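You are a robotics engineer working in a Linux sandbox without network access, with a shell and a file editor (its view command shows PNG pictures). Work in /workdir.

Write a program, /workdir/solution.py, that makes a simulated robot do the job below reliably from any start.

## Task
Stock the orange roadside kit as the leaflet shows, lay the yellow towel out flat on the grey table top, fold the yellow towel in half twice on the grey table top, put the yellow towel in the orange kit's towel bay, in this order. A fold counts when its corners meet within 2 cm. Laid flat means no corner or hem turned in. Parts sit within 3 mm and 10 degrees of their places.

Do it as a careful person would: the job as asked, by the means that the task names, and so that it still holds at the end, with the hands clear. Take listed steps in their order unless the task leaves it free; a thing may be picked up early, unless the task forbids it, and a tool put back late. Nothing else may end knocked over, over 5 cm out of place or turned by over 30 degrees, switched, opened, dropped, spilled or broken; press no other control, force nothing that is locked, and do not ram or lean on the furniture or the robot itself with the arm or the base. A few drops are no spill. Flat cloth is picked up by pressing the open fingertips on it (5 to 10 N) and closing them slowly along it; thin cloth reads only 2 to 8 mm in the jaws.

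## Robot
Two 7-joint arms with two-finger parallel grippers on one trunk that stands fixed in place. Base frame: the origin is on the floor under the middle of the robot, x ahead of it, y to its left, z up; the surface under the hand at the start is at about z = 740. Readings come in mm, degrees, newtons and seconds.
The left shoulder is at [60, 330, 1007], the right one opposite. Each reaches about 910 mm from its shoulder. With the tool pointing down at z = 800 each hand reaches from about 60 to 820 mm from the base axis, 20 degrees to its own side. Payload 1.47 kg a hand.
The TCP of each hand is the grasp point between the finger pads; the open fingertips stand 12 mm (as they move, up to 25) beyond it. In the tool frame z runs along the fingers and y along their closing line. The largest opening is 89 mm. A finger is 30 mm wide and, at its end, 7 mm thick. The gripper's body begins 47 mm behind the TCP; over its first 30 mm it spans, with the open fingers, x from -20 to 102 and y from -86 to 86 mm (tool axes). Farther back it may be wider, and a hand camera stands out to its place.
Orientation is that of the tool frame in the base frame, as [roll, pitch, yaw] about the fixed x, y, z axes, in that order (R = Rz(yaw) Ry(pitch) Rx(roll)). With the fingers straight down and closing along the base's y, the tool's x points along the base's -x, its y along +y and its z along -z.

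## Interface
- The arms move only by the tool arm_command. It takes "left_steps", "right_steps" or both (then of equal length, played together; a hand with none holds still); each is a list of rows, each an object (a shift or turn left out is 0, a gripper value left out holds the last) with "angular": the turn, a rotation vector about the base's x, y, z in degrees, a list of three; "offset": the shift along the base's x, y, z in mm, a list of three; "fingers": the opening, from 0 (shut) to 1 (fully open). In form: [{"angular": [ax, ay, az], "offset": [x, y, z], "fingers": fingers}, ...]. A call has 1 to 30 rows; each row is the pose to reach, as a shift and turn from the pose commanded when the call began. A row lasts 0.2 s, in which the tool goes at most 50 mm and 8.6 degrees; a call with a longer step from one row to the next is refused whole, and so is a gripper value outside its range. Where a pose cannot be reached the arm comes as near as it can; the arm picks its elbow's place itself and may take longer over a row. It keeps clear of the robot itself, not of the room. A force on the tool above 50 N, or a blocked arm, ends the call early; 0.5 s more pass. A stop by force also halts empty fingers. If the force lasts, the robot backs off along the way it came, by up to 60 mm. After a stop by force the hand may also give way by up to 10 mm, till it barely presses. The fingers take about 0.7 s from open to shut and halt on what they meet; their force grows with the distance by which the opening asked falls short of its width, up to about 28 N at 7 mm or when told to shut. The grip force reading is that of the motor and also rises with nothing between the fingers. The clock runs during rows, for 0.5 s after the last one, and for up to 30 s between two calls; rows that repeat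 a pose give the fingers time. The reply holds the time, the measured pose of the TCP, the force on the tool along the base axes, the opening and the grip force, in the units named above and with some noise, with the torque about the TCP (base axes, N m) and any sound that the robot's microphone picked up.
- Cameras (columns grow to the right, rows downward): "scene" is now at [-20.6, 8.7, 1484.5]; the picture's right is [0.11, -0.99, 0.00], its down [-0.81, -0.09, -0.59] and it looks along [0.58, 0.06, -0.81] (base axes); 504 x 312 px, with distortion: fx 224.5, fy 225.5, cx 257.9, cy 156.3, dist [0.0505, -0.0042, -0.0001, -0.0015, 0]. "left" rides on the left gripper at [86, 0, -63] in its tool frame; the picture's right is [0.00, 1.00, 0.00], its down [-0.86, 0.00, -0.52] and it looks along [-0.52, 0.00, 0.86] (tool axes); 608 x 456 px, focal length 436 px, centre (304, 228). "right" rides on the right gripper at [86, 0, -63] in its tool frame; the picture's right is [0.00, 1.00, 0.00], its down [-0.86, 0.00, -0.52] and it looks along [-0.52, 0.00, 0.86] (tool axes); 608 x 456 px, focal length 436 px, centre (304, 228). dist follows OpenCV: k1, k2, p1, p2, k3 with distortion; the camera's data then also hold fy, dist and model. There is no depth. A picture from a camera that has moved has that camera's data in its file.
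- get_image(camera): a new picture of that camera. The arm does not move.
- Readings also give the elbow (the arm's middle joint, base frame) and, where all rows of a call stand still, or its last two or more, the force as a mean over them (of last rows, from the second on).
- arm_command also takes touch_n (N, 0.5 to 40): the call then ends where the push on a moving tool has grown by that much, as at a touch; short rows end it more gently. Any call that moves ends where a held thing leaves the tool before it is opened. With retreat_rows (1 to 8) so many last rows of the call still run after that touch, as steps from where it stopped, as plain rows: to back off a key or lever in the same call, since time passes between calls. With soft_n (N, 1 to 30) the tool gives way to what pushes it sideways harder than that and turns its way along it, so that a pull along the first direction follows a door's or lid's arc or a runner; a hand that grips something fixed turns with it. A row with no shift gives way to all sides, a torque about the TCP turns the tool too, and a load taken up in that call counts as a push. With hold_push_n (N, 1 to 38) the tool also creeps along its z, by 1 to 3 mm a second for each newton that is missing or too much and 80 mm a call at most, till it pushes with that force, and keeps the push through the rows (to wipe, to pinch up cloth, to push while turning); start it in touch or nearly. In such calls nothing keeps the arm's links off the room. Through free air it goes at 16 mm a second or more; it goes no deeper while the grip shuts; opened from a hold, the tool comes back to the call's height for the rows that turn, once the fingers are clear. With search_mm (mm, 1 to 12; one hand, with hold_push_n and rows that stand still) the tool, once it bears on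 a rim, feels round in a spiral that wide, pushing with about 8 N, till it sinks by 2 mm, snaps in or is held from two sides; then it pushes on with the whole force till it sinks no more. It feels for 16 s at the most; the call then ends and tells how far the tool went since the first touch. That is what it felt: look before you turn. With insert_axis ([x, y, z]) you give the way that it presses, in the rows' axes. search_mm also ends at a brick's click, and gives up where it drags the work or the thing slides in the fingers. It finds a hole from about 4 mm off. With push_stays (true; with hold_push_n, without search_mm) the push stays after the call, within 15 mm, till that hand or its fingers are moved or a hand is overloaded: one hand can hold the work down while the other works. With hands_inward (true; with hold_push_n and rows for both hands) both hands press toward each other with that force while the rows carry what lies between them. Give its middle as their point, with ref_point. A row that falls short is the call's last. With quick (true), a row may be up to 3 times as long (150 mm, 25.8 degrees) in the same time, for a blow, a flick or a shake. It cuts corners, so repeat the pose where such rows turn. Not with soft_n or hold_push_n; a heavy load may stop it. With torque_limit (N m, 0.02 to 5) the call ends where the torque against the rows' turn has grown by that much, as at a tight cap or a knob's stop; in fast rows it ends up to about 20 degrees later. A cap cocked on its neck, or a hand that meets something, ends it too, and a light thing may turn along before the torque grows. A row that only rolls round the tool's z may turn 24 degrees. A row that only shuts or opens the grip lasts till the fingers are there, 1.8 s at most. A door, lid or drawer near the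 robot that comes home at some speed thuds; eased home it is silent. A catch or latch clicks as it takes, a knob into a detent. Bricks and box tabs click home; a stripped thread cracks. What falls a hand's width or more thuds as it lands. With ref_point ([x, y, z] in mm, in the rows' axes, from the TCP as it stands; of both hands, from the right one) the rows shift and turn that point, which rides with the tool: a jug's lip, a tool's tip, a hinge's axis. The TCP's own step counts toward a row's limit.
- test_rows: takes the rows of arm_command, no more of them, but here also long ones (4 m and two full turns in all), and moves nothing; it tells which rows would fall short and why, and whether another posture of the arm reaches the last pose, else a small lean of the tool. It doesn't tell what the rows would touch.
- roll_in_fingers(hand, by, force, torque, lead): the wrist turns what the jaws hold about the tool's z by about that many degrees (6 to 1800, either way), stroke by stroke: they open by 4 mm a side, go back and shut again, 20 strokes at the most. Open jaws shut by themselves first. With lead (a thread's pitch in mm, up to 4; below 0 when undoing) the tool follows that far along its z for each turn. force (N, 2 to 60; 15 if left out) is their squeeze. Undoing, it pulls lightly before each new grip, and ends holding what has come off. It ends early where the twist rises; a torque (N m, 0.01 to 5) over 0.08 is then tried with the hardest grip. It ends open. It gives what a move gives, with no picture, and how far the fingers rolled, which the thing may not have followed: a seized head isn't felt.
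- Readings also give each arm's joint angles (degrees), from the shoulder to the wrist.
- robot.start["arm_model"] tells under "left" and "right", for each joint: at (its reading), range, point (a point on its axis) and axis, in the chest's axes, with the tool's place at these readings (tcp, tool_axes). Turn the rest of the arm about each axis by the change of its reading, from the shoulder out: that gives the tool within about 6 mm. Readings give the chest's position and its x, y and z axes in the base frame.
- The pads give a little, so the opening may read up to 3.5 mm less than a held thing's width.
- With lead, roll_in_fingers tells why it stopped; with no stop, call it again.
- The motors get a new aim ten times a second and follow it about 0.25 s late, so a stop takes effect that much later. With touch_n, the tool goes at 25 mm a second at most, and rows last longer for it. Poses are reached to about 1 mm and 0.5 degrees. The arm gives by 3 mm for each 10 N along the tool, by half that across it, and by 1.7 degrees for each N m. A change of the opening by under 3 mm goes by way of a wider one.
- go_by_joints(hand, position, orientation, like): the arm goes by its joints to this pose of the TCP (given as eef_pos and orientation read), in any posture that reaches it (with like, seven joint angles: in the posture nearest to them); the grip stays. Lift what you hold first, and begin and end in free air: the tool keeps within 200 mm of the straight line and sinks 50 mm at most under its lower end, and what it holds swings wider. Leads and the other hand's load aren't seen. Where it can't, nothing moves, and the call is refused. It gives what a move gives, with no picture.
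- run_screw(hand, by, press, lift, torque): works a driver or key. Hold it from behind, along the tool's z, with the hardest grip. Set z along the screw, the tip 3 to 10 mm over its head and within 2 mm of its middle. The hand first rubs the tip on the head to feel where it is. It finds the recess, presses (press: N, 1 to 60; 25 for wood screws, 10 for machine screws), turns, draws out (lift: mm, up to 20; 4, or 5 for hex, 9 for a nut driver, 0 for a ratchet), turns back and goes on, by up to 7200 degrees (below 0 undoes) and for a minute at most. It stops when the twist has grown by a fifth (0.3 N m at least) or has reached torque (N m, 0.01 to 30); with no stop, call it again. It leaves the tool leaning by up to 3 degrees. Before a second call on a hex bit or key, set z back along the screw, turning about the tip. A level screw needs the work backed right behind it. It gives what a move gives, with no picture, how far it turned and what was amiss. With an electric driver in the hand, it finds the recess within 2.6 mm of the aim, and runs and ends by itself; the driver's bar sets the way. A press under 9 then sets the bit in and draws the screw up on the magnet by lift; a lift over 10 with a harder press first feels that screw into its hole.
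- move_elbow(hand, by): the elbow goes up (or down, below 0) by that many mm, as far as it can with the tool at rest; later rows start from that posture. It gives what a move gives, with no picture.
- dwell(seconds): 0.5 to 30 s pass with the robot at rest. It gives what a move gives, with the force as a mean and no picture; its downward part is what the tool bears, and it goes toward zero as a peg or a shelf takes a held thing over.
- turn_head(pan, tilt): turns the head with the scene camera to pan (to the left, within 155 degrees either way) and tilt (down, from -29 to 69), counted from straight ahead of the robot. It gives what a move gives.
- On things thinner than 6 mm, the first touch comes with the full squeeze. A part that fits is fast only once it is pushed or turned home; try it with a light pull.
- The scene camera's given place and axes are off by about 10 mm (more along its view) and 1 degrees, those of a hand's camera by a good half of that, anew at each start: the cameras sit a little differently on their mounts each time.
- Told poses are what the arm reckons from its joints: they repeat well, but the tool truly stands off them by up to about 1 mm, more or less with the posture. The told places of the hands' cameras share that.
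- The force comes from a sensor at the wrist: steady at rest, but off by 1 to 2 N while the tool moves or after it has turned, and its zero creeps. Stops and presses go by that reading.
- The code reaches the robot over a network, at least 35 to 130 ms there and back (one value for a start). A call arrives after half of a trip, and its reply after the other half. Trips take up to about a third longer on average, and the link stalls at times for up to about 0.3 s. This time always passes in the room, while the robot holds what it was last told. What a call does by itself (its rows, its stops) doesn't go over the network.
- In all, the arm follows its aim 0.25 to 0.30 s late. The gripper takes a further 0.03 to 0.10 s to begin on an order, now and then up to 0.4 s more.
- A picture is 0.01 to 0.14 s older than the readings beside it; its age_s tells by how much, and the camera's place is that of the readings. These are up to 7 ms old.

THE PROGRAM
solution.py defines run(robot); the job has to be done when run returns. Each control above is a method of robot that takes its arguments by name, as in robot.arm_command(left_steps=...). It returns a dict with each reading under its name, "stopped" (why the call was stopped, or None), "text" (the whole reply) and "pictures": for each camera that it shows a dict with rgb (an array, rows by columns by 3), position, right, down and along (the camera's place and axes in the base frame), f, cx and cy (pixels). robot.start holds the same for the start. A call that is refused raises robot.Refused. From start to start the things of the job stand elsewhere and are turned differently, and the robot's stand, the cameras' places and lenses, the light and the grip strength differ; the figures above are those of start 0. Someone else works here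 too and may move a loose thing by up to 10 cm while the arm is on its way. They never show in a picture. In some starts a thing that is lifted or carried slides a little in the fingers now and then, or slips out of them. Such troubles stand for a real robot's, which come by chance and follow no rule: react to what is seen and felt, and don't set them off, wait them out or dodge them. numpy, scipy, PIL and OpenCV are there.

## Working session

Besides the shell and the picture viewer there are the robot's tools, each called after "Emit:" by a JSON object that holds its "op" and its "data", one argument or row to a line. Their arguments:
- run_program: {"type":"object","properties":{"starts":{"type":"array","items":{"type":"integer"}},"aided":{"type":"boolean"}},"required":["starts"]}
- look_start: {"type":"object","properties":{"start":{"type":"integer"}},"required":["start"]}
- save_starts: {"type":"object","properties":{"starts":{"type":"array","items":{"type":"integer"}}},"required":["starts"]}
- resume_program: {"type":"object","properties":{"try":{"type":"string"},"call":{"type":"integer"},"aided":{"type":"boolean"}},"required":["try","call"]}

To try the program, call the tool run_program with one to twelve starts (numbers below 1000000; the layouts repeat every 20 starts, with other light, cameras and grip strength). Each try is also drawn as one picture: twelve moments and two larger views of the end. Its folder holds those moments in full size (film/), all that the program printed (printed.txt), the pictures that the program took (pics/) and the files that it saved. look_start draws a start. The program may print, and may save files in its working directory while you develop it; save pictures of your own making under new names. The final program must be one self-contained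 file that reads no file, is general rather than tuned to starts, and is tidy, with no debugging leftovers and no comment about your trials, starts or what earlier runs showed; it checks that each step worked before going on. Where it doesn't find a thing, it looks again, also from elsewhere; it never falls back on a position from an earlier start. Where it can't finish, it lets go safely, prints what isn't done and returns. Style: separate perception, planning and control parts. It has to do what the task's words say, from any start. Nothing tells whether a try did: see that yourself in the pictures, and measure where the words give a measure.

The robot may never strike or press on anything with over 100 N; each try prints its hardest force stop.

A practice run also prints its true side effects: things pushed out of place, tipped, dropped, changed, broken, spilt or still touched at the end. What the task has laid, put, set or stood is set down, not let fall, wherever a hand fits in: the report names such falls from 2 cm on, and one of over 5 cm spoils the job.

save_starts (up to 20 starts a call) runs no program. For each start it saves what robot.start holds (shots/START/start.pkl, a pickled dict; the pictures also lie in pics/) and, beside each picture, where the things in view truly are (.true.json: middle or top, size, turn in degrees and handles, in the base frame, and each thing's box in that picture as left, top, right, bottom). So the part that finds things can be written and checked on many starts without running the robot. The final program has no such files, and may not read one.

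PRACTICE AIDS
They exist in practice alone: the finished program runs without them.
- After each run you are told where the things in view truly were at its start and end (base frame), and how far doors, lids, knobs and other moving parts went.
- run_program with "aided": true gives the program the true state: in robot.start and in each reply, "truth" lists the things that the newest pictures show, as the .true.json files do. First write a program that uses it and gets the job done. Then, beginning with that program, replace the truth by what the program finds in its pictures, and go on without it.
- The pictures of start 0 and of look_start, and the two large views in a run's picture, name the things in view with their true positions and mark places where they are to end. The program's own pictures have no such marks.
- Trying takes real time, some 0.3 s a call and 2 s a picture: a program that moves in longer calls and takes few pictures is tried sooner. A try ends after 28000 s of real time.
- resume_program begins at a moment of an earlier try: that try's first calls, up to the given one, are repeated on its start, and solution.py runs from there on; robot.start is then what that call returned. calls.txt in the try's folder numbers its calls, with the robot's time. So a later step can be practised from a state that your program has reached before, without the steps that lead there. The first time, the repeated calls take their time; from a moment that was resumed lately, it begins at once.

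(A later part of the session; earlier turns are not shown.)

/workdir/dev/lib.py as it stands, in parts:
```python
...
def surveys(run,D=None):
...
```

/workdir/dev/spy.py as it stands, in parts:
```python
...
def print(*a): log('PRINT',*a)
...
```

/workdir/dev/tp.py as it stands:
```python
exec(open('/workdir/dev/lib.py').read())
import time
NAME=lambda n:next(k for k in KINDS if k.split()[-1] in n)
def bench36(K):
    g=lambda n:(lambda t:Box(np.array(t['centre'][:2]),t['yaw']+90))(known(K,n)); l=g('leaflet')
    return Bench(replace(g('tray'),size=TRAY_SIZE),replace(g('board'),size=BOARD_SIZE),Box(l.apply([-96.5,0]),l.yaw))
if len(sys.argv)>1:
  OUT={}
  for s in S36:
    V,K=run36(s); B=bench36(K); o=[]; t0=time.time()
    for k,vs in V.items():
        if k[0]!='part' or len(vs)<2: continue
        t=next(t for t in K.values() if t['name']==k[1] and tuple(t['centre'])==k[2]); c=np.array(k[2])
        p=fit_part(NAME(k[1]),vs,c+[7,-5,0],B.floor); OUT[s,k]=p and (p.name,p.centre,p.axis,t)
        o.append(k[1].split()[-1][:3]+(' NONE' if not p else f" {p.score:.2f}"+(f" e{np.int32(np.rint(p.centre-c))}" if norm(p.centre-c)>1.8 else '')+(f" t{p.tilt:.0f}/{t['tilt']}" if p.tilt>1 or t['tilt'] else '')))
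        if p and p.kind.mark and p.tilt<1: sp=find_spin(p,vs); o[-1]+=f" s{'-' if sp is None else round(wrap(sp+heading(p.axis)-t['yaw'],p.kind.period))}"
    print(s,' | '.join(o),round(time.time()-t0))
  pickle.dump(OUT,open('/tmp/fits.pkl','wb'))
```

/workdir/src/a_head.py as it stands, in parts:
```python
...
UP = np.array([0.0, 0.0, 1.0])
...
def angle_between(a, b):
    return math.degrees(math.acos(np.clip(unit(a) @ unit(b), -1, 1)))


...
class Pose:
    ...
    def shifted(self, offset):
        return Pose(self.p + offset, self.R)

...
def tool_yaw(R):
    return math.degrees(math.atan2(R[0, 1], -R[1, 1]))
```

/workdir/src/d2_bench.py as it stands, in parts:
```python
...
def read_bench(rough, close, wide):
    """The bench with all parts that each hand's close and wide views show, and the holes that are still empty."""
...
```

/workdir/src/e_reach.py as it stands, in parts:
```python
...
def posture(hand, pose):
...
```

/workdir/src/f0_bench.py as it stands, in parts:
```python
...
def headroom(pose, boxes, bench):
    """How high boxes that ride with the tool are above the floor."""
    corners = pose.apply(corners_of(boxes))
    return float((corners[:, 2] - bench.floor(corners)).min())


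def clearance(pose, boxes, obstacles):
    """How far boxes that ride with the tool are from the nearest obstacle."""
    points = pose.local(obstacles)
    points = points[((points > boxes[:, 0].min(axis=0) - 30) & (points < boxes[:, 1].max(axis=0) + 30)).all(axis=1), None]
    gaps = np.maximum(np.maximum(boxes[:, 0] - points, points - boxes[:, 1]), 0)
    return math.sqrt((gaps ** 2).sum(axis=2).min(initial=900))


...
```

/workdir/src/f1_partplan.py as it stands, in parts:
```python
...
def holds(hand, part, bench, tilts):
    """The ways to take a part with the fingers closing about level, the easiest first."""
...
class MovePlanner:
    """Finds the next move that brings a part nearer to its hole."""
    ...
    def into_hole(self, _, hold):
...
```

```bash
cd /workdir && cat src/c2_parts.py
```

```text
# =============================================================================
# Perception: the parts
# =============================================================================

@dataclass(frozen=True)
class Kind:
    """A round part, sought by its `shade` and accepted from a score of `least`.

    Its convex pieces are each a shade with (height, radius) rings. The fingertips reach down to `grip_height`,
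    where it is `width` thick. The ring `mark` runs over a label or over flats, which repeat every `period` degrees.
    Where its ends look much alike, finer pieces are given as `details`.
    """
    shade: str
    least: float
    pieces: tuple
    width: float
    grip_height: float
    mark: tuple = None
    period: float = 360.0
    details: tuple = None

    def rings(self):
        return np.array([ring for _, *rings in self.pieces for ring in rings], float)

    def height(self):
        return self.rings[:, 0].max()

    def radius(self):
        return self.rings[:, 1].max()


KINDS = {
    "paste bottle": Kind("gold", 0.40, (("gold", (0, 11.8), (45.5, 12), (52, 7.3)), ("light", (52.3, 6.8), (68, 6))),
                         width=24, grip_height=26, mark=(30, 12)),
    "penlight": Kind("blue", 0.30, (("cool", (0, 9.5), (52, 9.5)), ("cool", (60, 10.3), (76, 11.7)), ("light", (76, 9.8))),
                     width=23, grip_height=50),
    "grease pot": Kind("green", 0.38, (("green", (0, 21), (28, 21.3), (37, 21.8)),),
                       width=44, grip_height=17, mark=(16, 21)),
    "tape roll": Kind("red", 0.38, (("red", (0, 22.6), (19, 23)), ("light", (0, 12.6)), ("light", (19, 12.6))),
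                      width=46, grip_height=7),
    "wheel nut": Kind("gold", 0.42, (("gold", (0, 7), (6.3, 10.5), (23.8, 9.6), (28, 7.3), (31, 1)),),
                      width=20, grip_height=9, mark=(16, 10.2), period=60,
                      details=(("gold", (0, 6.8), (6, 10.7), (23.8, 10.1)),
                               ("gold", (23.8, 8.8), (28.8, 6.6), (30.4, 3.8), (31, 1)))),
    "bearing": Kind("busy", 0.35, (("light", (0, 19.5), (20, 16.7)), ("light", (20, 16.7)), ("light", (20, 10)),
                                   ("light", (0, 19.5)), ("light", (0, 10))), width=37, grip_height=6),
}


@dataclass(frozen=True, eq=False)
class Part:
    """A part: its middle, the way from foot to top, its depth in a hole, how well it shows, and where its mark faces."""
    name: str
    centre: np.ndarray
    axis: np.ndarray
    sunk: float = 0.0
    score: float = 0.0
    spin: float = None

    @property
    def kind(self):
        return KINDS[self.name]

    @property
    def tilt(self):
        return angle_between(self.axis, UP)

    def frame(self):
        """Its origin is the middle of the foot, its z the axis, and its y is level."""
        return Pose(self.centre - self.axis * self.kind.height / 2,
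                    turn(UP * heading(self.axis)) @ turn([0, self.tilt, 0]))

    def surface(self):
        heights = np.linspace(0, self.kind.height, int(self.kind.height / 8) + 2)
        return self.frame.apply(ring_points(tuple((height, self.kind.radius) for height in heights), 16))

    def moved(self, start, goal):
        """The part after a hand that holds it has gone from one pose to another."""
        return Part(self.name, goal.apply(start.local(self.centre)), goal.R @ start.R.T @ self.axis)


@functools.cache
def ring_points(rings, count=24):
    return np.vstack([np.insert(circle(radius, count), 2, height, axis=1) for height, radius in rings])


def resting_height(kind, axis):
    """How high a part's middle is over the lowest of its points."""
    heights, radii = kind.rings.T
    return (radii * math.hypot(*axis[:2]) - (heights - kind.height / 2) * axis[2]).max()


def part_support(part, views, blur, shifts=np.zeros(3), pieces=None):
    """How well the views show a part's outlines, at its place or at many places near it."""
    frame, contrasts = part.frame, []
    for view in views:
        moved = (view.project(part.centre + shifts) - view.project(part.centre))[..., None, :]
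        for shade, *rings in pieces or part.kind.pieces:
            if len(rings) == 1 and (frame.local(view.pose.p)[2] > rings[0][0]) != (rings[0][0] > 0):
                continue
            points = ring_points(tuple((max(height, part.sunk), radius) for height, radius in rings))
            hull = cv2.convexHull(np.float32(view.project(frame.apply(points))))[:, 0]
            outline = resample(hull, count=40 if len(rings) > 1 else 24)
            inward = inward_normals(outline)
            values = contrast(view, shade, outline + moved, inward, blur)
            if shade == "light":
                clutter = contrast(view, shade, outline + moved, across(inward.T).T, blur)
                values = np.tanh(np.abs(values)) - np.tanh(np.abs(clutter))
            contrasts.append(values)
    return support(np.concatenate(contrasts, axis=-1))


def refine(part, views, blurs=(2.0, 1.0), tilt=None, pieces=None):
    """The nearby pose that fits the views best, if need be with a given tilt."""
    def varied(x):
        axis = unit(part.frame.R @ [x[3], x[4], 1])
        if tilt is not None:
            axis = at_height(along(heading(axis)) * along(tilt)[1], along(tilt)[0]) + 0.0
        return replace(part, centre=part.centre + x[:3], axis=axis)

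    for blur in blurs:
        steps = blur * np.array([0.8, 0.8, 0.8, 0.06, 0.06])
        best, score = climb(lambda x: part_support(varied(x), views, blur, pieces=pieces) - 2e-4 * x[2] ** 2,
                            0 * steps, steps)
        part = replace(varied(best), score=float(score))
    return part


def rough_fits(name, views, places, floor):
    """For each way that a part can rest, its best place among some that lie close together."""
    rests = [(0, 0), (180, 0)] + [(18, way) for way in range(0, 360, 90)] + [(90, way) for way in range(0, 360, 20)]
    for tilt, way in rests:
        axis = turn(UP * way) @ turn([0, tilt, 0]) @ UP
        centres = np.column_stack([places, floor(places) + resting_height(KINDS[name], axis)])
        middle = Part(name, centres.mean(axis=0), axis)
        scores = part_support(middle, views, 2.0, centres - middle.centre)
        yield Part(name, centres[scores.argmax()], axis, score=scores.max())


def plausibility(part):
    return part.score - 0.02 * part.tilt / 90


def settle(part, views):
    """The part standing straight or lying level, unless the views plainly show it leaning."""
    settled = refine(part, views, (1.0,), 90 * round(part.tilt / 90))
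    leans = settled.score < part.score - 0.025 and abs(settled.tilt - part.tilt) > (12 if settled.tilt > 45 else 6)
    return part if leans else settled


def right_way_round(part, views):
    """The part or its reverse, whichever has its details where the views, each taken alone, show them."""
    def merit(way):
        fit = refine(way, views, tilt=way.tilt, pieces=way.kind.details)
        return np.mean([refine(fit, [view], (1.0, 0.7), way.tilt, way.kind.details).score for view in views]) - way.tilt / 9e3

    return max((part, replace(part, axis=0.0 - part.axis)), key=merit) if part.kind.details else part


def likely_places(name, views, places, floor):
    """The places at which the views have the part's colour, or for a grey part sharp shading; the likeliest first."""
    if not len(places):
        return places
    shade, points = KINDS[name].shade, np.column_stack([places, floor(places) + 15])
    values = np.array([view.shade(shade, view.project(points), round(7 * view.focal[0] / (view.pose.p[2] - TABLE_Z)))
                       for view in views])
    witnesses = np.isfinite(values).sum(axis=0)
    agreed = np.exp(np.nansum(np.log(values + 0.02), axis=0) / np.maximum(witnesses, 1)) * (witnesses > 1)
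    return places[np.argsort(-agreed)[:(agreed > 0.17).sum()]]


def fit_part(name, views, near, floor, reach=24.0):
    """The part that the views show with its middle within reach of a place, or None."""
    point = at_height(near, TABLE_Z + 15)
    views = [view for view in views if view.shows([point, point + 30 * UP]).all()
             and angle_between(view.pose.p - point, UP) < 55]
    views = sorted(views, key=lambda view: view.mm_per_pixel(point))[:5]
    if len(views) < 2:
        return None
    places = grid_over(Box(point[:2], 0, np.full(2, 2 * reach)), 3)
    fits = sorted(rough_fits(name, views, places, floor), key=plausibility, reverse=True)
    fits = [refine(part, views) for part in fits[:4] if part.score > max(fits[0].score - 0.08, 0.2)]
    if not fits:
        return None
    part = max(fits, key=plausibility)
    if name == "tape roll" and part.tilt > 90:
        part = replace(part, axis=-part.axis)
    part = right_way_round(settle(part, views), views)
    misalignments = np.insert(grid_over(Box(np.zeros(2), 0, np.full(2, 8.0)), 1), 2, 0.0, axis=1)
    return replace(part, score=np.mean([part_support(part, [view], 1.0, misalignments).max() for view in views]))


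def seated_part(hole, tray):
    return Part(hole.name, at_height(tray.apply(hole.place), BAY_Z + KINDS[hole.name].height / 2), UP, HOLE_DEPTH)


def is_there(part, views, within=3.0):
    """Whether the views show a part just where it is supposed to be."""
    fit = refine(part, views, tilt=part.tilt)
    return fit.score > 0.7 * part.kind.least and all(
        norm(np.cross(fit.centre - part.centre, unit(part.centre - view.pose.p))) < within for view in views)


def seating(hole, tray, views):
    """By how many degrees the hole's part leans in it, or None if the views do not show it there."""
    upright, pivot = seated_part(hole, tray), at_height(tray.apply(hole.place), FOAM_Z)
    floor = np.insert(tray.apply(hole.place + circle(0.6 * hole.radius)), 2, BAY_Z + 4, axis=1)
    if np.mean([np.nan_to_num(view.shade("orange", view.project(floor))) for view in views]) > 0.6:
        return None

    def merit(x):
        axis = unit([*x[2:], 1])
        part = replace(upright, centre=pivot + at_height(x, 0) + axis * (upright.centre - pivot)[2], axis=axis)
        return part_support(part, views, blur) - 0.004 * norm(x[:2]) ** 2

    best = np.zeros(4)
    for blur in (4.0, 2.0, 1.0):
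        best, score = climb(merit, best, blur * np.array([0.3, 0.3, 0.05, 0.05]))
    return angle_between([*best[2:], 1], UP) if score > 0.5 * upright.kind.least else None


def is_filled(hole, tray, views):
    """Whether the views show the hole's part standing straight in it, as far as its height lets that be told."""
    lean = seating(hole, tray, views)
    return lean is not None and lean < np.clip(350 / (KINDS[hole.name].height - HOLE_DEPTH), 8, 17)


def find_spin(part, views):
    """Which way a part's label or one of its flats faces, in its own frame."""
    kind, angles = part.kind, np.arange(0, 360, 3)
    points = part.frame.apply(ring_points((kind.mark,), len(angles)))
    normals = circle(1.0, len(angles)) @ part.frame.R.T[:2]
    offsets = wrap(angles[:, None] - angles)
    scores = np.zeros(len(angles))
    for view in views:
        if kind.period == 360:
            signs, template = 0.4 - view.shade(kind.shade, view.project(points)), np.abs(offsets) < 61
        else:
            light = view.shade("light", view.project(points))
            signs, template = np.abs(np.roll(light, 2) - np.roll(light, -2)), -np.cos(2 * math.pi * offsets / kind.period)
        facing = normals @ unit(view.pose.p - part.centre)
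        scores += template @ (np.nan_to_num(signs) * ramp(facing / max(facing.max(), 0.3), 0.2, 0.7))
    return float(angles[scores.argmax()])


def find_part(name, views, places, floor):
    """The best fit of a part among many places, or None."""
    fits, untried = [], likely_places(name, views, places, floor)
    for _ in range(10):
        if not len(untried) or any(fit.score > 1.2 * fit.kind.least for fit in fits):
            break
        fit = fit_part(name, views, untried[0], floor)
        if fit and fit.score > fit.kind.least and np.linalg.norm(places - fit.centre[:2], axis=1).min() < 5:
            fits.append(fit)
        untried = untried[np.linalg.norm(untried - untried[0], axis=1) > 20]
    return max(fits, key=lambda fit: fit.score, default=None)


def find_parts(names, views, places, floor):
    """The parts of a list that the views show; each one found is hidden in the views."""
    found = []
    for name in KINDS:
        for _ in range(names.count(name)):
            part = find_part(name, views, places, floor)
            if not part:
                break
            found.append(part)
            places = places[np.linalg.norm(places - part.centre[:2], axis=1) > part.kind.radius + 8]
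            for view in views:
                view.hide(part.surface())
    return found
```

```bash
cd /workdir && for s in 203 207 218; do echo == $s; grep -E "bearing" runs/059_start$s/log.txt | cut -c1-200 | head -9; done; echo == 217; grep -E "survey @|   S (bear|tape)|inspect:.* @|THERE F|PRINT|MOVE" runs/059_start217/log.txt | sed 's/SHEET.*EMPTY/EMPTY/' | cut -c1-170 | head -52
```

```text
== 203
   S bearing [ 546.  -107.6  755.2] t29 h91 s0.43 spinNone
< inspect:right @ 43 bearing [ 547.6 -104.8  754.7] t12 h107 s0.50 spinNone TRUE e[-0.4  0.2 -0.3] t16 y-11.0
MOVE right bearing [ 546.3 -100.6  774.9] y32 l12 r-9 -> [551.7 -71.8 770.7] y28 l0 r0 
THERE False bearing 1 0.0 0.08 [  3.6   4.5 -10.2]  TRUE e[-38.4 -36.8   4.7] t0 y-9.0
< pick TROUBLE the bearing is no longer where it was seen
PRINT Setback: the bearing is no longer where it was seen.
   S bearing [254.9 -63.8 761.1] t73 h-180 s0.65 spinNone
   S bearing [604.1 -50.4 751.9] t0 h0 s0.48 spinNone
< inspect:left @ 207 bearing [604.7 -51.  750. ] t0 h0 s0.57 spinNone TRUE e[-0.3 -0.   0. ] t0 y-10.0
== 207
   S bearing [267.3 -38.1 747.8] t0 h0 s0.57 spinNone
< inspect:left @ 49 bearing [269.8 -37.5 750. ] t0 h0 s0.57 spinNone TRUE e[-0.2 -0.5  0. ] t0 y64.0
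MOVE left bearing [269.8 -37.5 770.7] y-60 l0 r0 -> [549.3 288.7 779.7] y0 l0 r5 FINAL
THERE False bearing 1 0.0 0.02 [-0.1 -0.1  1.1]  TRUE e[  7.8 -56.5   0. ] t0 y63.0
< pick TROUBLE the bearing is no longer where it was seen
PRINT Setback: the bearing is no longer where it was seen.
   S bearing [259.4  18.3 743.2] t0 h0 s0.74 spinNone
< inspect:left @ 105 bearing [262.2  18.9 750. ] t0 h0 s0.55 spinNone TRUE e[ 0.2 -0.1  0. ] t0 y63.0
MOVE left bearing [262.2  18.9 770.7] y-60 l0 r-3 -> [549.3 288.7 779.7] y0 l0 r5 FINAL
== 218
   S bearing [205.3  37.1 758.9] t73 h179 s0.63 spinNone
< inspect:right TROUBLE the bearing is no longer where it was seen
PRINT Setback: the bearing is no longer where it was seen.
   S bearing [ 701.8 -179.1  751.2] t0 h0 s0.42 spinNone
< inspect:right @ 163 bearing [ 703.6 -179.   750. ] t0 h0 s0.48 spinNone TRUE e[-0.4  1.   0. ] t0 y50.0
MOVE right bearing [ 703.6 -179.   770.7] y15 l0 r2 -> [342.1 -70.8 770.7] y43 l0 r0 
THERE True bearing 1 0.0 0.50 [0.1 0.  0.1]  TRUE e[-0.4  1.   0. ] t0 y50.0
< inspect:left @ 183 bearing [342.7 -69.5 750. ] t0 h0 s0.43 spinNone TRUE e[-0.3 -0.5  0. ] t0 y77.0
MOVE left bearing [342.7 -69.5 770.7] y-60 l0 r-5 -> [549.8 339.  779.7] y0 l0 r-1 FINAL
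== 217
< survey @ 36 tray [571.3 404.9] 0.1 board [ 560.1 -205.1] 0.8 leaf [855.2 148.9] -1.4 EMPTY 8
   S tape roll [ 866.9 -185.4  751.6] t0 h0 s0.72 spinNone
   S bearing [358.8  -6.8 763.2] t71 h-179 s0.60 spinNone
< inspect:right @ 41 tape roll [ 867.2 -186.1  749.5] t0 h0 s0.64 spinNone TRUE e[-0.8  0.9  0.5] t0 y154.0
PRINT Setback: no bearing is in sight and within reach.
< survey @ 105 tray [571.3 404.9] 0.2 board [ 559.7 -204.7] 0.7 leaf [855.2 148.8] -1.5 EMPTY 8
   S tape roll [ 866.8 -185.   752.6] t0 h0 s0.72 spinNone
   S bearing [355.2 -86.1 754.2] t73 h-179 s0.60 spinNone
< inspect:right @ 111 tape roll [ 867.4 -185.8  749.5] t0 h0 s0.67 spinNone TRUE e[-0.6  1.2  0.5] t0 y154.0
PRINT Setback: no bearing is in sight and within reach.
< survey @ 178 tray [571.2 404.9] 0.1 board [ 560.  -205.4] 0.8 leaf [854.9 149.8] -1.5 EMPTY 8
   S tape roll [ 867.3 -185.7  751. ] t0 h0 s0.72 spinNone
   S bearing [357.  -28.1 758.1] t111 h-1 s0.63 spinNone
< inspect:left @ 185 grease pot [575.9 -70.9 758.5] t0 h0 s0.64 spin333.0 TRUE e[-0.1  0.1 -0.5] t0 y62.0
MOVE left grease pot [575.9 -70.9 780.9] y-75 l0 r-37 -> [699.1 471.2 784.9] y132 l0 r120 FINAL
PRINT Setback: the bearing is no longer where it was seen.
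< survey @ 244 tray [571.3 405.2] 0.1 board [ 560.2 -204.6] 0.8 leaf [855.2 149.4] -1.6 EMPTY 7
   S tape roll [ 866.6 -185.2  751.2] t0 h0 s0.72 spinNone
   S bearing [ 477.7 -172.4  759.5] t0 h0 s0.53 spinNone
< inspect:left @ 251 bearing [ 477.7 -171.9  759. ] t0 h0 s0.51 spinNone TRUE e[-0.3  0.1  0. ] t0 y49.0
MOVE left bearing [ 477.7 -171.9  779.7] y-105 l0 r-55 -> [699.4 339.5 779.7] y0 l0 r-1 FINAL
< inspect:right @ 273 tape roll [ 867.1 -185.5  749.5] t0 h0 s0.68 spinNone TRUE e[-0.9  1.5  0.5] t0 y154.0
< survey @ 308 tray [571.1 404.8] 0.1 board [ 559.4 -205.1] 0.7 leaf [855.4 149.2] -1.5 EMPTY 7
   S tape roll [ 866.9 -185.4  751.5] t0 h0 s0.72 spinNone
   S bearing [358.4  -6.6 762.5] t71 h-178 s0.62 spinNone
PRINT Setback: a part does not sit in its hole.
< survey @ 348 tray [571.2 404.9] 0.1 board [ 560.  -204.5] 0.8 leaf [856.  148.8] -1.5 EMPTY 7
   S tape roll [ 867.2 -184.9  753.4] t0 h0 s0.72 spinNone
   S bearing [355.3  59.6 759.1] t73 h179 s0.58 spinNone
< inspect:right @ 358 tape roll [ 867.6 -185.9  749.5] t0 h0 s0.60 spinNone TRUE e[-0.4  1.1  0.5] t0 y154.0
PRINT Setback: no bearing is in sight and within reach.
< survey @ 417 tray [571.1 404.9] 0.1 board [ 559.9 -205.3] 0.8 leaf [854.9 149.5] -1.5 EMPTY 7
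   S tape roll [ 867.2 -185.9  750.5] t0 h0 s0.73 spinNone
   S bearing [699.7 339.1 761.1] t20 h0 s0.67 spinNone
< inspect:left @ 424 bearing [699.9 338.4 761.6] t20 h5 s0.65 spinNone TRUE e[-0.1 -0.6  1.6] t20 y154.0
MOVE left bearing [704.1 338.8 783.8] y5 l10 r4 -> [447.6 188.5 772.3] y10 l10 r44 
< inspect:left @ 442 bearing [452.6 189.2 750. ] t0 h0 s0.49 spinNone TRUE e[-0.4  0.2  0. ] t0 y165.0
MOVE left bearing [452.6 189.2 770.7] y-15 l0 r5 -> [699.2 339.1 779.7] y0 l0 r-1 FINAL
< inspect:right @ 460 tape roll [ 867.8 -185.8  749.4] t7 h127 s0.64 spinNone TRUE e[-0.2  1.2  0.4] t0 y154.0
MOVE right tape roll [ 858.6 -184.8  772.9] y7 l34 r-15 -> [483.9 146.5 773.5] y18 l30 r-73 
< inspect:right @ 479 tape roll [492.2 148.9 749.5] t0 h0 s0.70 spinNone TRUE e[0.2 0.9 0.5] t0 y165.0
MOVE right tape roll [492.2 148.9 770.7] y45 l0 r-3 -> [491.1 149.1 770.7] y48 l0 r0 
< inspect:right @ 497 tape roll [490.4 149.2 749.5] t0 h0 s0.70 spinNone TRUE e[-0.6  0.2  0.5] t0 y168.0
MOVE right tape roll [490.4 149.2 770.7] y45 l0 r-3 -> [491.1 149.1 770.7] y48 l0 r0 
< inspect:right @ 515 tape roll [491.5 150.4 749.5] t0 h0 s0.70 spinNone TRUE e[-0.5  0.4  0.5] t0 y172.0
MOVE right tape roll [491.5 150.4 770.7] y45 l0 r-3 -> [491.1 149.1 770.7] y48 l0 r0 
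< inspect:right @ 533 tape roll [491.1 149.5 749.5] t0 h0 s0.70 spinNone TRUE e[0.1 0.5 0.5] t0 y175.0
MOVE right tape roll [491.1 149.5 770.7] y45 l0 r-3 -> [491.1 149.1 770.7] y48 l0 r0 
< inspect:right @ 551 tape roll [490.4 149.5 749.5] t0 h0 s0.68 spinNone TRUE e[0.4 0.5 0.5] t0 y178.0
MOVE right tape roll [490.4 149.5 770.7] y45 l0 r-3 -> [491.1 149.1 770.7] y48 l0 r0 
< survey @ 597 tray [571. 405.] 0.0 board [ 560.2 -204.6] 0.8 leaf [855.2 148.9] -1.5 EMPTY 6
   S tape roll [489.6 147.8 752.5] t0 h0 s0.74 spinNone
```

```bash
cd /workdir && grep -E "survey @" runs/059_start217/log.txt | sed 's/.*SHEET/SHEET/' | cut -c1-140; cat dev/lib.py | head -60; cat dev/tpl.py; cat src/e_reach.py
```

```text
SHEET c[513.6 107.3] yaw -43.6 size[141.3 200. ] share 0.342 over 25.9 gaps[20.   1.8 18.3 16. ] whole True EMPTY 8
SHEET c[515.6 -41.3] yaw 9.1 size[178.6  79.5] share 0.251 over 65.4 gaps[-18.2  10.   12.8  -2.2] whole True EMPTY 8
SHEET c[555.4 143.4] yaw -2.6 size[256.2 120.3] share 0.346 over 33.6 gaps[35.3 21.6 22.5  3.4] whole True EMPTY 8
SHEET c[556.7 143.1] yaw -2.5 size[257.7 120.3] share 0.347 over 33.3 gaps[34.9 20.9 23.2  3.5] whole True EMPTY 7
SHEET c[556.5 142.5] yaw -1.6 size[255.3 120.6] share 0.346 over 33.9 gaps[34.9 18.7 24.7  1.8] whole True EMPTY 7
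SHEET c[558.6 141.3] yaw -1.6 size[256.9 120.3] share 0.348 over 34.5 gaps[35.  18.5 24.9  1.2] whole True EMPTY 7
SHEET c[573.9  -8.9] yaw 34.3 size[176.  139.8] share 0.270 over 16.3 gaps[39.9 -4.1 35.4  8.5] whole True EMPTY 7
SHEET c[573.7  -8. ] yaw 30.0 size[177.7 136. ] share 0.270 over 16.7 gaps[36.6 -6.6 35.5 13.8] whole True EMPTY 6
SHEET c[577.2  -5.2] yaw 35.5 size[174.7 143.4] share 0.275 over 16.3 gaps[39.5 -1.2 34.3  8.6] whole True EMPTY 6
SHEET c[570.7 104.2] yaw 5.2 size[197.4 106.2] share 0.264 over 47.2 gaps[36.8 10.9 -5.8  8.1] whole True EMPTY 6
import glob,pickle,sys
exec('\n'.join(open(f).read() for f in sorted(glob.glob('/workdir/src/*.py'))))
np.set_printoptions(precision=1,suppress=True,linewidth=200)
CAL=pickle.load(open('/workdir/dev/cal004.pkl','rb'))
S4=[3,5,7,10,11,12,13,15,17,18]
def data(s): return pickle.load(open(f'/workdir/runs/004_start{s}/data.pkl','rb'))
import functools
data=functools.cache(data)
@functools.cache
def _grey(run,cam): return Lens({'rgb':cv2.imread(f'/workdir/runs/{run}/pics/000_{cam}.png')[...,::-1]}).grey
class L_:
    def __init__(s,grey,error): s.grey=np.float32(grey); s.error=np.array(error,float)
def view(s,d): return View(d['pic'],L_(_grey(f'004_start{s}',d['hand']),CAL.get((s,d['hand']),np.zeros(6))),d['hand']!='scene')
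def up(im): return np.ascontiguousarray(np.swapaxes(im,0,1)[::-1,::-1])
def sheet(ims,cols,name='/tmp/m.png'):
    h=max(i.shape[0] for i in ims); w=max(i.shape[1] for i in ims); out=np.zeros((h*-(-len(ims)//cols),w*cols,3),np.uint8)
    for k,i in enumerate(ims): out[k//cols*h:k//cols*h+i.shape[0],k%cols*w:k%cols*w+i.shape[1]]=i if i.ndim==3 else i[...,None]
    cv2.imwrite(name,out[...,::-1])
def shots(run):
    f=open(f'/workdir/runs/{run}/shots.pkl','rb'); out=[]
    while True:
        try: out.append(dict(pickle.load(f),run=run))
        except Exception: return out
def sview(d): return View(d['pic'],L_(d['grey'] if 'grey' in d else _grey(d['run'],d['cam']),d['lens']),d['cam']!='scene')
def sthing(d,n): return next((t for t in d['truth'] or [] if t['name'].endswith(n)),None)
def towel_tile(d,label='',half=230,step=1.7):
    v=sview(d); t=sthing(d,'towel'); sh=find_towel(v); c=t['centre'] if t else sh.box.centre if sh else v.on_plane(v.centre,742)
    p=Plan(c,half,742,step); im=up(p.sample(v,v.rgb)); n=im.shape[0]-1; Q=lambda xy:np.int32(n-p.to_cells(xy)[::-1]).tolist()
    for i,k in enumerate(t['own_corners'] if t else []): q=Q(v.on_plane(v.project(k),742)); cv2.putText(im,str(i),(q[0]-3,q[1]+4),0,0.4,(0,0,255),1)
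    for k in sh.corners if sh else []:
        q=Q(k.tip); cv2.circle(im,q,2,(255,0,0),-1)
        if k.merit>0: cv2.putText(im,f'{k.merit:.0f}',(q[0]+6,q[1]-6),0,0.33,(0,0,0),1)
    cv2.putText(im,f"{label}#{d['n']}",(2,12),0,0.42,(255,0,255),1); return im
S36=[100,101,102,103,104,105,107,108,111,112,113,115]
@functools.lru_cache(2)
def run36(s):
    "dict tag -> list of (View, shot); parts under ('part',i); plus truth"
    D=shots(f'036_start{s}'); L={d['cam']:d['lens'] for d in D}; out={}
    for d in D:
        d['lens']=L[d['cam']]; t=d['stack'][0]
        key=(t,d['cam']) if isinstance(t,str) else ('part',t[1]['name'],tuple(t[1]['centre'])) if t[0]=='part' else t
        out.setdefault(key,[]).append(sview(d))
    return out,pickle.load(open(f'/workdir/runs/036_start{s}/known.pkl','rb'))
def known(K,n): return next((t for k,t in K.items() if k[0].endswith(n)),None)
def part_tile(v,c,p=None,shade=None,half=42,n=170):
    h=half/v.mm_per_pixel(c); u=v.project(c); g=np.dstack(np.meshgrid(*[np.linspace(-h,h,n)]*2))+u
    im=cv2.remap(v.rgb,np.float32(g),None,cv2.INTER_CUBIC) if not shade else np.uint8(255*np.nan_to_num(v.shade(shade,g,0.3),nan=.5))[...,None].repeat(3,2)
    for sh,*r in p.kind.pieces if p else []:
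        H=cv2.convexHull(np.float32(v.project(p.frame.apply(ring_points(tuple(r))))))[:,0]
        for q in resample(H,count=30): cv2.circle(im,np.int32(np.rint((q-u+h)/(2*h)*(n-1))).tolist(),0,(255,0,255),-1)
    return im
def surveys(run,D=None):
    "yields (n, rough, close, wide, shots)"
    D=D or shots(run); G=[]
    for d in D:
        if d['stack']==['survey']:
            if d['cam']=='scene' and (not G or G[-1][-1]['cam']!='scene'): G.append([])
            G[-1].append(d)
    L={d['cam']:d['lens'] for d in D}
    for g in G:
import sys; A=sys.argv[1:]; sys.argv=sys.argv[:1]
exec(open('/workdir/dev/tp.py').read())
OUT=pickle.load(open('/tmp/fits.pkl','rb'))
for s in map(int,A) if A else S36:
    V,K=run36(s); B=bench36(K); t0=time.time()
    vs=V['survey','right']+V['leaf','left']
    B.towel=max(filter(None,map(find_towel,vs)),key=lambda s:(s.whole,s.share))
    for t in K.values():
        if not any(n in t['name'] for n in('pot','tape','bearing','bottle','nut','penlight')): continue
        f=OUT.get((s,('part',t['name'],tuple(t['centre'])))); n=NAME(t['name'])
        if outside_by(B.towel.outline,t['centre'])>0: B.parts.append(Part(n,np.array(t['centre'])+[0,0,.5],f[2] if f else UP,spin=(t['yaw']-90) if KINDS[n].mark else None))
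    o=[]
    for h in HOLES:
        ps=sorted((p for p in B.parts if p.name==h.name and not p.sunk),key=lambda p:p.tilt)
        if not ps: continue
        p=ps[0]; o.append('| '+h.name.split()[-1][:3])
        for _ in range(4):
            m=MovePlanner(h,p,B).best_move()
            if not m: o.append(f'NONE{p.centre}'); break
            L=looking_poses(m.hand,p,B); R=route(B,m.hand,m.pick,m.place,m.boxes,B.obstacles(but=p))
            ln=lambda q:round(angle_between(q.R[:,2],-UP))
            o.append(m.hand[0].upper()+(f'{ln(m.pick)}>{ln(m.place)}' if ln(m.pick) or ln(m.place) else '')+f"h{max(q.p[2] for q in R)-m.pick.p[2]:.0f}"+('' if len(L)==3 else f'v{len(L)}')+('' if all(within_reach(m.hand,q,170) for q in R) else '!'))
            B.parts.remove(p); q=p.moved(m.pick,m.place)
            p=seated_part(h,B.tray) if m.final else replace(q,axis=UP if q.tilt<45 else q.axis,spin=37. if p.kind.mark else None); B.parts.append(p)
            if m.final: break
    print(s,*o,round(time.time()-t0),flush=True)
# =============================================================================
# Planning: reach
# =============================================================================

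FULL_OPENING, FINGER_WIDTH = 89.0, 30.0
SIDE = {"left": 1.0, "right": -1.0}
OTHER = {"left": "right", "right": "left"}
SHOULDER = {hand: np.array([60.0, 330.0 * side, 1007.0]) for hand, side in SIDE.items()}
UPPER_ARM, FOREARM, FOREARM_DROOP = 297.7, 351.2, 12.75
WRIST_BEHIND, WRIST_ASIDE = 247.0, 76.0
CAMERA_PLACE = np.array([86.0, 0.0, -63.0])
CAMERA_SIGHT = unit([-0.517, 0.0, 0.856])


def tip_length(opening):
    """How far the fingertips stand beyond the TCP."""
    return float(np.interp(opening, (0, 34, 52, 70, 85, 89), (25.6, 25.0, 23.0, 19.2, 13.7, 12.0)))


def azimuth(hand, p):
    return heading(np.asarray(p)[:2] - SHOULDER[hand][:2])


@dataclass
class Posture:
    """An elbow-up arm: how much farther it could stretch, and how far its wrist is bent and rolled."""
    elbow: np.ndarray
    wrist: np.ndarray
    slack: float
    bend: float
    roll: float

    @property
    def span(self):
        return UPPER_ARM + FOREARM - self.slack


def posture(hand, pose):
    shoulder, pointing = SHOULDER[hand], pose.R[:, 2]
    flange = pose.p - WRIST_BEHIND * pointing
    outward = at_height(along(azimuth(hand, flange)), 0)
    aside = natural = unit(np.cross(pointing, np.cross(UP, outward)))
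    for _ in range(4):
        wrist = flange - WRIST_ASIDE * aside
        span = norm(wrist - shoulder)
        cosine = (span ** 2 + FOREARM ** 2 - UPPER_ARM ** 2) / (2 * span * FOREARM)
        slope = math.degrees(math.asin((wrist - shoulder)[2] / span) - math.acos(np.clip(cosine, -1, 1)))
        outward = at_height(along(azimuth(hand, wrist)), 0)
        forearm = along(slope - FOREARM_DROOP) @ [outward, UP]
        sideways = forearm - pointing * (forearm @ pointing)
        way = 1.0 if sideways @ natural > -0.3 * norm(sideways) else -1.0
        aside = unit(way * sideways + 0.1 * natural)
    elbow = wrist - FOREARM * (along(slope) @ [outward, UP])
    return Posture(elbow, wrist, UPPER_ARM + FOREARM - span, way * angle_between(forearm, pointing),
                   heading(aside @ pose.R))


def easy_joints(hand, pose):
    """Rough joint angles of the elbow-up posture for a pose."""
    arm = posture(hand, pose)
    swing = azimuth(hand, arm.wrist)
    upper = arm.elbow - SHOULDER[hand]
    lean = math.degrees(math.atan2(upper[:2] @ along(swing), upper[2]))
    return [-SIDE[hand] * swing, lean - 10, 0.0, angle_between(upper, arm.wrist - arm.elbow) + 23, 0.0,
            arm.bend, SIDE[hand] * wrap(tool_yaw(pose.R) - swing)]


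def leaned(hand, pose, slack=25.0):
    """The pose with the fingers swung outward just as far as the arm's length asks."""
    axis = np.cross(at_height(along(azimuth(hand, pose.p)), 0), UP)
    for lean in range(0, 65, 4):
        trial = Pose(pose.p, turn(axis * lean) @ pose.R)
        if posture(hand, trial).slack > slack:
            break
    return trial


def viewing(point, yaw, tilt, distance):
    """The tool pose whose camera has the point in the middle of its picture."""
    axes = tool_axes(yaw, tilt)
    return Pose(np.asarray(point, float) - axes @ (CAMERA_SIGHT * distance + CAMERA_PLACE), axes)


def wrist_roll(hand, xy, yaw):
    return wrap(yaw - azimuth(hand, xy))


def footprint(xy, yaw):
    """The outline of a hand with its camera, seen from above."""
    return np.float32(Box(xy, yaw).apply([(-62, -88), (60, -88), (125, -45), (125, 45), (60, 88), (-62, 88)]))
```

```bash
cd /workdir && sed -n 60,90p dev/lib.py; cat > /tmp/a.py <<'E'
exec(open('/workdir/dev/lib.py').read())
import time
out={}
for n,rough,close,wide,g in surveys('059_start217'):
    if n<10 or 560<n<600:
        t=time.time(); B,E=read_bench(rough,close,wide); print(n,time.time()-t)
        h=[h for h in E if h.name=='tape roll'][0]; p=[p for p in B.parts if p.name=='tape roll'][0]
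        P=MovePlanner(h,p,B); print(p.centre)
        def why(hand,q):
            a=posture(hand,q); b=posture(hand,q.shifted(UP*80))
            return f"y{tool_yaw(q.R):.0f} l{angle_between(q.R[:,2],-UP):.0f} slack{a.slack:.0f},{b.slack:.0f} bend{a.bend:.0f},{b.bend:.0f} roll{a.roll:.0f} head{headroom(q,P.boxes,B):.1f} clr{[round(clearance(q.shifted(UP*l),P.boxes,P.obstacles)) for l in(0,35,80)]} leaf{clearance(q,P.boxes,B.leaflet_points):.0f}"
        if n<10:
            H=holds('right',p,B,range(-70,81,10)); print(sorted({h.tilt for h in H}))
            for h_ in sorted(H,key=lambda h:-posture('right',h.pose).slack)[:6]: print(why('right',h_.pose))
        else:
            H=holds('left',p,B,(0,))
            for h_ in H[:2]: print('H',why('left',h_.pose))
            for q in P.into_hole('left',H[0]): print(why('left',q))
E
python3 /tmp/a.py
```

```text
    for g in G:
        if len(g)<21: continue
        V={h:[sview(dict(d,lens=L[h])) for d in g if d['cam']==h] for h in('left','right','scene')}
        f=lambda p,c,s:find_pattern(p,V['scene'][-1:],Box(np.array(c,float),0,s),330,36)
        rough=Bench(f(TRAY_RIM,(500,350),TRAY_SIZE),f(BOARD,(480,-260),BOARD_SIZE),f(LEAFLET,(720,50),(0,0)))
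        yield g[0]['n'],rough,{h:V[h][:4] for h in HANDS},{h:V[h][4:] for h in HANDS},g
def ptext(p): return 'NONE' if not p else f"{p.name} {p.centre} t{p.tilt:.0f} h{heading(p.axis):.0f} s{p.score:.2f}"
def true_bench(s):
    import json
    T=[t for f in glob.glob(f'/workdir/shots/{s%20}/pics/*.true.json') for t in (lambda j:j if isinstance(j,list) else j.get('things',j))(json.load(open(f)))]
    if not any(t['name'].endswith('board') for t in T): T.append(dict(name='board',centre=np.array(next(t for t in T if t['name'].endswith('tray'))['centre'])-[12,610,0],yaw=-90))
    g=lambda n,size:(lambda t:Box(np.array(t['centre'][:2]),t['yaw']+90,size))(next(t for t in T if t['name'].endswith(n))); l=g('leaflet',(0,0)) if any(t['name'].endswith('leaflet') for t in T) else Box(g('tray',0).centre+[300,-300],0)
    B=Bench(g('tray',TRAY_SIZE),g('board',BOARD_SIZE),Box(l.apply([-96.5,0]),l.yaw)); B.parts=[seated_part(h,B.tray) for h in HOLES]
    B.corners=np.array(next(t for t in T if t['name'].endswith('towel'))['own_corners']); return B

def heaps(): return {k:Sheet(o,w,[Corner(*c) for c in C],fit_box(o)) for k,(o,w,C) in sorted(pickle.load(open('/workdir/dev/heaps.pkl','rb')).items())}
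6 9.724631547927856
[ 866.9 -185.4  751.6]
[-40, -30, -20, -10, 0, 10, 20, 30, 40, 50]
y0 l50 slack61,51 bend-11,7 roll23 head6.9 clr[0, 8, 30] leaf30
y15 l50 slack55,76 bend-10,-6 roll-25 head6.9 clr[0, 14, 30] leaf30
y-165 l40 slack48,55 bend9,15 roll-164 head2.0 clr[0, 10, 30] leaf30
y15 l40 slack48,55 bend9,15 roll16 head7.4 clr[0, 24, 30] leaf30
y180 l40 slack45,53 bend12,17 roll150 head2.0 clr[0, 16, 30] leaf30
y0 l40 slack45,53 bend12,17 roll-31 head7.4 clr[0, 16, 30] leaf30
567 11.619874715805054
[489.6 147.8 752.5]
H y-30 l0 slack258,247 bend32,45 roll-7 head13.6 clr[30, 30, 30] leaf30
H y-15 l0 slack258,247 bend32,45 roll8 head13.6 clr[30, 30, 30] leaf30
y0 l0 slack81,73 bend53,62 roll-7 head3.6 clr[0, 13, 30] leaf30
y15 l0 slack81,73 bend53,62 roll8 head3.6 clr[0, 13, 30] leaf30
y-15 l0 slack81,73 bend53,62 roll-22 head3.6 clr[0, 13, 30] leaf30
y30 l0 slack81,73 bend53,62 roll23 head3.6 clr[1, 13, 30] leaf30
y-30 l0 slack81,73 bend53,62 roll-37 head3.6 clr[1, 13, 30] leaf30
y45 l0 slack81,73 bend53,62 roll38 head-1.4 clr[10, 17, 30] leaf30
y-45 l0 slack81,73 bend53,62 roll-52 head-1.4 clr[10, 17, 30] leaf30
y60 l0 slack81,73 bend53,62 roll53 head-1.4 clr[21, 24, 30] leaf30
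y-60 l0 slack81,73 bend53,62 roll-67 head-1.4 clr[21, 24, 30] leaf30
y75 l0 slack81,73 bend53,62 roll68 head-1.4 clr[30, 30, 30] leaf30
y-75 l0 slack81,73 bend53,62 roll-82 head-1.4 clr[30, 30, 30] leaf30
y90 l0 slack81,73 bend53,62 roll83 head-1.4 clr[30, 30, 30] leaf30
y-90 l0 slack81,73 bend53,62 roll-97 head-1.4 clr[30, 30, 30] leaf30
y105 l0 slack81,73 bend53,62 roll98 head-1.4 clr[30, 30, 30] leaf30
y-105 l0 slack81,73 bend53,62 roll-112 head-1.4 clr[30, 30, 30] leaf30
y120 l0 slack81,73 bend53,62 roll113 head-1.4 clr[21, 24, 30] leaf30
y-120 l0 slack81,73 bend53,62 roll-127 head-1.4 clr[21, 24, 30] leaf30
y135 l0 slack81,73 bend53,62 roll128 head-1.4 clr[10, 17, 30] leaf30
y-135 l0 slack81,73 bend53,62 roll-142 head-1.4 clr[10, 17, 30] leaf30
y150 l0 slack81,73 bend53,62 roll143 head3.6 clr[1, 13, 30] leaf30
y-150 l0 slack81,73 bend53,62 roll-157 head3.6 clr[1, 13, 30] leaf30
y165 l0 slack81,73 bend53,62 roll158 head3.6 clr[0, 13, 30] leaf30
y-165 l0 slack81,73 bend53,62 roll-172 head3.6 clr[0, 13, 30] leaf30
y180 l0 slack81,73 bend53,62 roll173 head3.6 clr[0, 13, 30] leaf30
```

```bash
cd /workdir && f(){ python3 dev/pl.py 059_start$1 $2 $3 | grep -v "^[<>]* *[<>] *feel_down$" | cut -c1-${4:-120}; }; f 217 257 269; echo; sed -n '/# 154 /,/# 186 /p' runs/059_start211/log.txt | grep -E "hold_|feel_down @" | sed -E 's/ o\[[^]]*\] j\[[^]]*\]//' | cut -c1-120; grep -E "inspect.*pot|MOVE.*pot" runs/059_start211/log.txt | cut -c1-170
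```

```text
  # 257 get_image left 
THERE True bearing 1 0.0 0.51 [0.4 0.3 0.2]  TRUE e[-0.3  0.1  0. ] t0 y49.0
  # 258 arm 411.2 1042 l p[476.4,-171.3,779.0] F[0.2,0.0,-0.3] w56.8 touch=5.0  
  # 259 arm 413.2 1045 l p[476.6,-171.3,779.1] F[0.1,-0.1,-0.1] w38.8  
< pick @ 259 
> insert
  # 260 arm 419.9 1055 l p[641.1,208.4,842.3] F[-0.1,-0.6,-1.1] w38.8  
  # 261 arm 422.9 1061 l p[699.2,339.2,801.8] F[0.0,-0.4,-1.2] w38.8  
  # 262 arm 424.6 1063 l p[699.6,338.9,789.8] F[-0.1,-0.3,-1.2] w38.8  
>> feel_down:left:3
  # 263 arm 426.4 1066 l p[699.5,339.3,781.3] F[1.3,0.4,-0.9] w38.8 touch=3.0 STOP 6
<< feel_down:left:3 @ 263 1.6
< insert @ 263 
  # 264 arm 427.6 1068 l p[699.4,339.1,781.5] F[0.0,0.1,0.1] w56.4  
  # 265 arm 429.2 1069 l p[699.2,338.6,866.2] F[0.0,-0.1,0.0] w56.4  
  # 266 arm 430.6 1071 l p[699.1,338.8,865.1] F[-0.1,0.0,-0.1] w88.4  
  # 267 get_image left 
  # 268 arm 432.6 1074 l p[698.2,339.4,928.6] F[-0.3,0.1,-1.1] w88.4  
  # 269 arm 434.6 1076 l p[380.7,519.2,1042.3] F[-0.2,0.0,-0.1] w88.4  
> inspect:right

  # 157 arm 285.3 522 l p[650.8,421.7,797.1] F[-0.5,-0.4,4.1] w43.2 M[0.06,0.1,0.01] hold_=5.5  
  # 161 arm 290.5 532 l p[651.2,420.7,797.1] F[-2.4,-0.6,5.0] w43.2 M[0.08,0.08,0.0] hold_=5.3  
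  # 165 arm 295.8 543 l p[650.8,420.1,797.2] F[-2.9,-0.1,5.2] w43.2 M[0.06,0.09,-0.02] hold_=5.7  
  # 169 arm 301.1 555 l p[650.8,419.5,797.0] F[-2.6,1.9,5.0] w43.2 M[0.12,0.09,0.0] hold_=6.1  
  # 173 arm 306.6 566 l p[650.9,419.5,797.0] F[-2.4,1.9,4.9] w43.2 M[0.08,0.1,0.0] hold_=5.2  
  # 177 arm 312.1 578 l p[651.7,420.8,797.0] F[-5.6,-0.6,5.5] w43.2 M[0.02,0.18,0.01] hold_=5.6  
  # 181 arm 317.4 589 l p[651.5,420.6,796.9] F[-3.0,0.0,5.1] w43.2 M[0.0,0.11,-0.01] hold_=5.6  
  # 185 arm 322.6 599 l p[650.0,420.8,797.1] F[-1.8,-0.4,4.9] w43.2 M[0.01,0.12,0.0] hold_=5.6  
< inspect:right @ 125 grease pot [ 728.2 -221.5  758.5] t0 h0 s0.65 spin135.0 TRUE e[0.2 0.5 0.5] t0 y-143.0
MOVE right grease pot [ 728.2 -221.5  780.9] y15 l0 r6 -> [502.3 135.7 780.9] y46 l0 r0 
< inspect:left @ 148 grease pot [503.  135.8 758.5] t0 h0 s0.66 spin156.0 TRUE e[-0.  -0.2 -0.5] t0 y-112.0
MOVE left grease pot [503.  135.8 780.9] y-75 l0 r-51 -> [650.1 421.7 784.9] y-51 l0 r-60 FINAL
< inspect:left @ 231 grease pot [504.1 135.2 758.5] t0 h0 s0.68 spin162.0 TRUE e[ 0.1  0.2 -0.5] t0 y-109.0
MOVE left grease pot [504.1 135.2 780.9] y-75 l0 r-51 -> [650.4 421.7 784.9] y-57 l0 r-66 FINAL
```

```bash
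cd /workdir && grep -E "inspect.*nut|MOVE.*nut|left the tool|   S wheel|survey @" runs/059_start211/log.txt | sed -E 's/ M\[[^]]*\] o\[[^]]*\] j\[[^]]*\]//; s/tray .*EMPTY/EMPTY/' | cut -c1-150 | sed -n 9,70p
```

```text
< inspect:left @ 250 wheel nut [ 565.6 -155.3  764.5] t0 h0 s0.58 spin165.0 TRUE e[-0.4  0.7  0.5] t0 y19.0
MOVE left wheel nut [ 565.6 -155.3  783.2] y15 l0 r59 -> [588.4 395.6 780.2] y30 l0 r23 FINAL
  # 256 arm 425.2 780 l p[563.7,-131.8,847.8] F[-0.9,0.6,-0.4] w0.0 STOP stopped in row 7 (left hand): the held thing left the tool; the commanded pos
< survey @ 300 EMPTY 5
   S wheel nut [ 526.1 -174.   765.3] t0 h0 s0.65 spinNone
   S wheel nut [ 580.  -398.6  752.6] t0 h0 s0.55 spinNone
   S wheel nut [ 521. -332.  757.] t12 h-69 s0.52 spinNone
< inspect:left @ 307 wheel nut [ 526.5 -173.9  764.5] t0 h0 s0.58 spin54.0 TRUE e[0.5 0.1 0.5] t0 y87.0
MOVE left wheel nut [ 526.5 -173.9  783.2] y-36 l0 r11 -> [588.3 395.5 780.2] y30 l0 r23 FINAL
< inspect:right @ 328 wheel nut [ 578.5 -396.6  755.5] t0 h0 s0.52 spin237.0 TRUE e[1.5 0.4 0.5] t0 y-158.0
MOVE right wheel nut [ 578.5 -396.6  774.2] y-33 l0 r-26 -> [502.3 135.6 774.2] y31 l0 r-15 
< inspect:left @ 346 wheel nut [502.4 136.5 755.5] t0 h0 s0.61 spin123.0 TRUE e[0.4 0.5 0.5] t0 y-88.0
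MOVE left wheel nut [502.4 136.5 774.2] y-27 l0 r-3 -> [588.3 354.5 780.2] y90 l0 r87 FINAL
  # 352 arm 588.0 1015 l p[579.7,331.6,810.2] F[0.0,0.9,0.0] w0.0 STOP stopped in row 23 (left hand): the held thing left the tool; the commanded pose
< survey @ 394 EMPTY 4
   S wheel nut [570.1 318.6 765. ] t90 h8 s0.71 spinNone
   S wheel nut [ 520.4 -331.5  755.5] t164 h96 s0.42 spinNone
< inspect:left @ 462 wheel nut [570.4 319.  765.2] t90 h9 s0.64 spin120.0 TRUE e[ 0.4 -0.   0.2] t93 y-75.0
< survey @ 502 EMPTY 2
   S wheel nut [570.2 318.7 765.3] t90 h8 s0.71 spinNone
< inspect:left @ 509 wheel nut [570.5 319.  765.1] t90 h9 s0.67 spin117.0 TRUE e[ 0.5 -0.   0.1] t93 y-75.0
< survey @ 573 EMPTY 2
   S wheel nut [570.3 318.6 765.3] t90 h8 s0.70 spinNone
   S wheel nut [ 560.  -110.8  749.4] t90 h100 s0.66 spinNone
< inspect:right @ 582 wheel nut [ 562.4 -111.8  749.8] t90 h97 s0.60 spin3.0 TRUE e[ 0.4  1.2 -0.2] t93 y8.0
MOVE right wheel nut [560.8 -99.3 771.4] y97 l30 r46 -> [559.6  33.8 768.1] y82 l60 r139 
  # 591 arm 985.2 1596 r p[560.6,-54.1,807.6] F[0.4,-1.2,-0.2] w0.0 STOP stopped in row 8 (right hand): the held thing left the tool; the commanded po
< survey @ 628 EMPTY 2
   S wheel nut [570.6 318.7 765.5] t90 h9 s0.68 spinNone
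   S wheel nut [560.3 -89.3 751.3] t90 h84 s0.65 spinNone
< inspect:right @ 635 wheel nut [561.5 -91.3 749.3] t90 h78 s0.60 spin63.0 TRUE e[ 0.5 -1.3 -0.7] t93 y-8.0
MOVE right wheel nut [564.1 -79.  771.4] y78 l30 r35 -> [559.5  33.  768.1] y82 l60 r139 
< inspect:left @ 653 wheel nut [563.2  54.3 755.5] t0 h0 s0.60 spin21.0 TRUE e[0.2 0.3 0.5] t0 y-7.0
MOVE left wheel nut [563.2  54.3 774.2] y-9 l0 r20 -> [588.4 354.3 780.2] y90 l0 r88 FINAL
  # 659 arm 1083.5 1700 l p[572.0,165.5,844.4] F[0.7,1.5,-0.1] w0.0 STOP stopped in row 11 (left hand): the held thing left the tool; the commanded po
< survey @ 701 EMPTY 2
   S wheel nut [570.2 318.8 765.2] t90 h8 s0.71 spinNone
   S wheel nut [569.5 114.7 756. ] t10 h100 s0.57 spinNone
< inspect:right @ 708 wheel nut [570.1 115.3 755.5] t0 h0 s0.51 spin348.0 TRUE e[1.1 0.3 0.5] t0 y11.0
< inspect:left @ 717 wheel nut [569.7 115.3 755.5] t0 h0 s0.58 spin45.0 TRUE e[0.7 0.3 0.5] t0 y11.0
MOVE left wheel nut [569.7 115.3 774.2] y-0 l0 r23 -> [588.4 354.3 780.2] y75 l0 r73 FINAL
< inspect:left @ 738 wheel nut [570.2 319.1 765.4] t90 h9 s0.64 spin60.0 TRUE e[0.2 0.1 0.4] t93 y-75.0
< survey @ 772 EMPTY 1
   S wheel nut [570.3 318.7 765.4] t90 h9 s0.72 spinNone
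< inspect:left @ 779 wheel nut [570.3 318.9 764.8] t90 h9 s0.67 spin180.0 TRUE e[ 0.3 -0.1 -0.2] t93 y-75.0
< survey @ 843 EMPTY 1
   S wheel nut [570.4 318.7 765.4] t90 h8 s0.70 spinNone
< inspect:left @ 850 wheel nut [568.2 318.6 765.3] t90 h8 s0.64 spin0.0 TRUE e[-1.8 -0.4  0.3] t93 y-75.0
< survey @ 914 EMPTY 1
   S wheel nut [570.5 318.8 765.6] t90 h9 s0.71 spinNone
< inspect:left @ 921 wheel nut [570.4 319.2 764.8] t90 h9 s0.65 spin120.0 TRUE e[ 0.4  0.2 -0.2] t93 y-75.0
```

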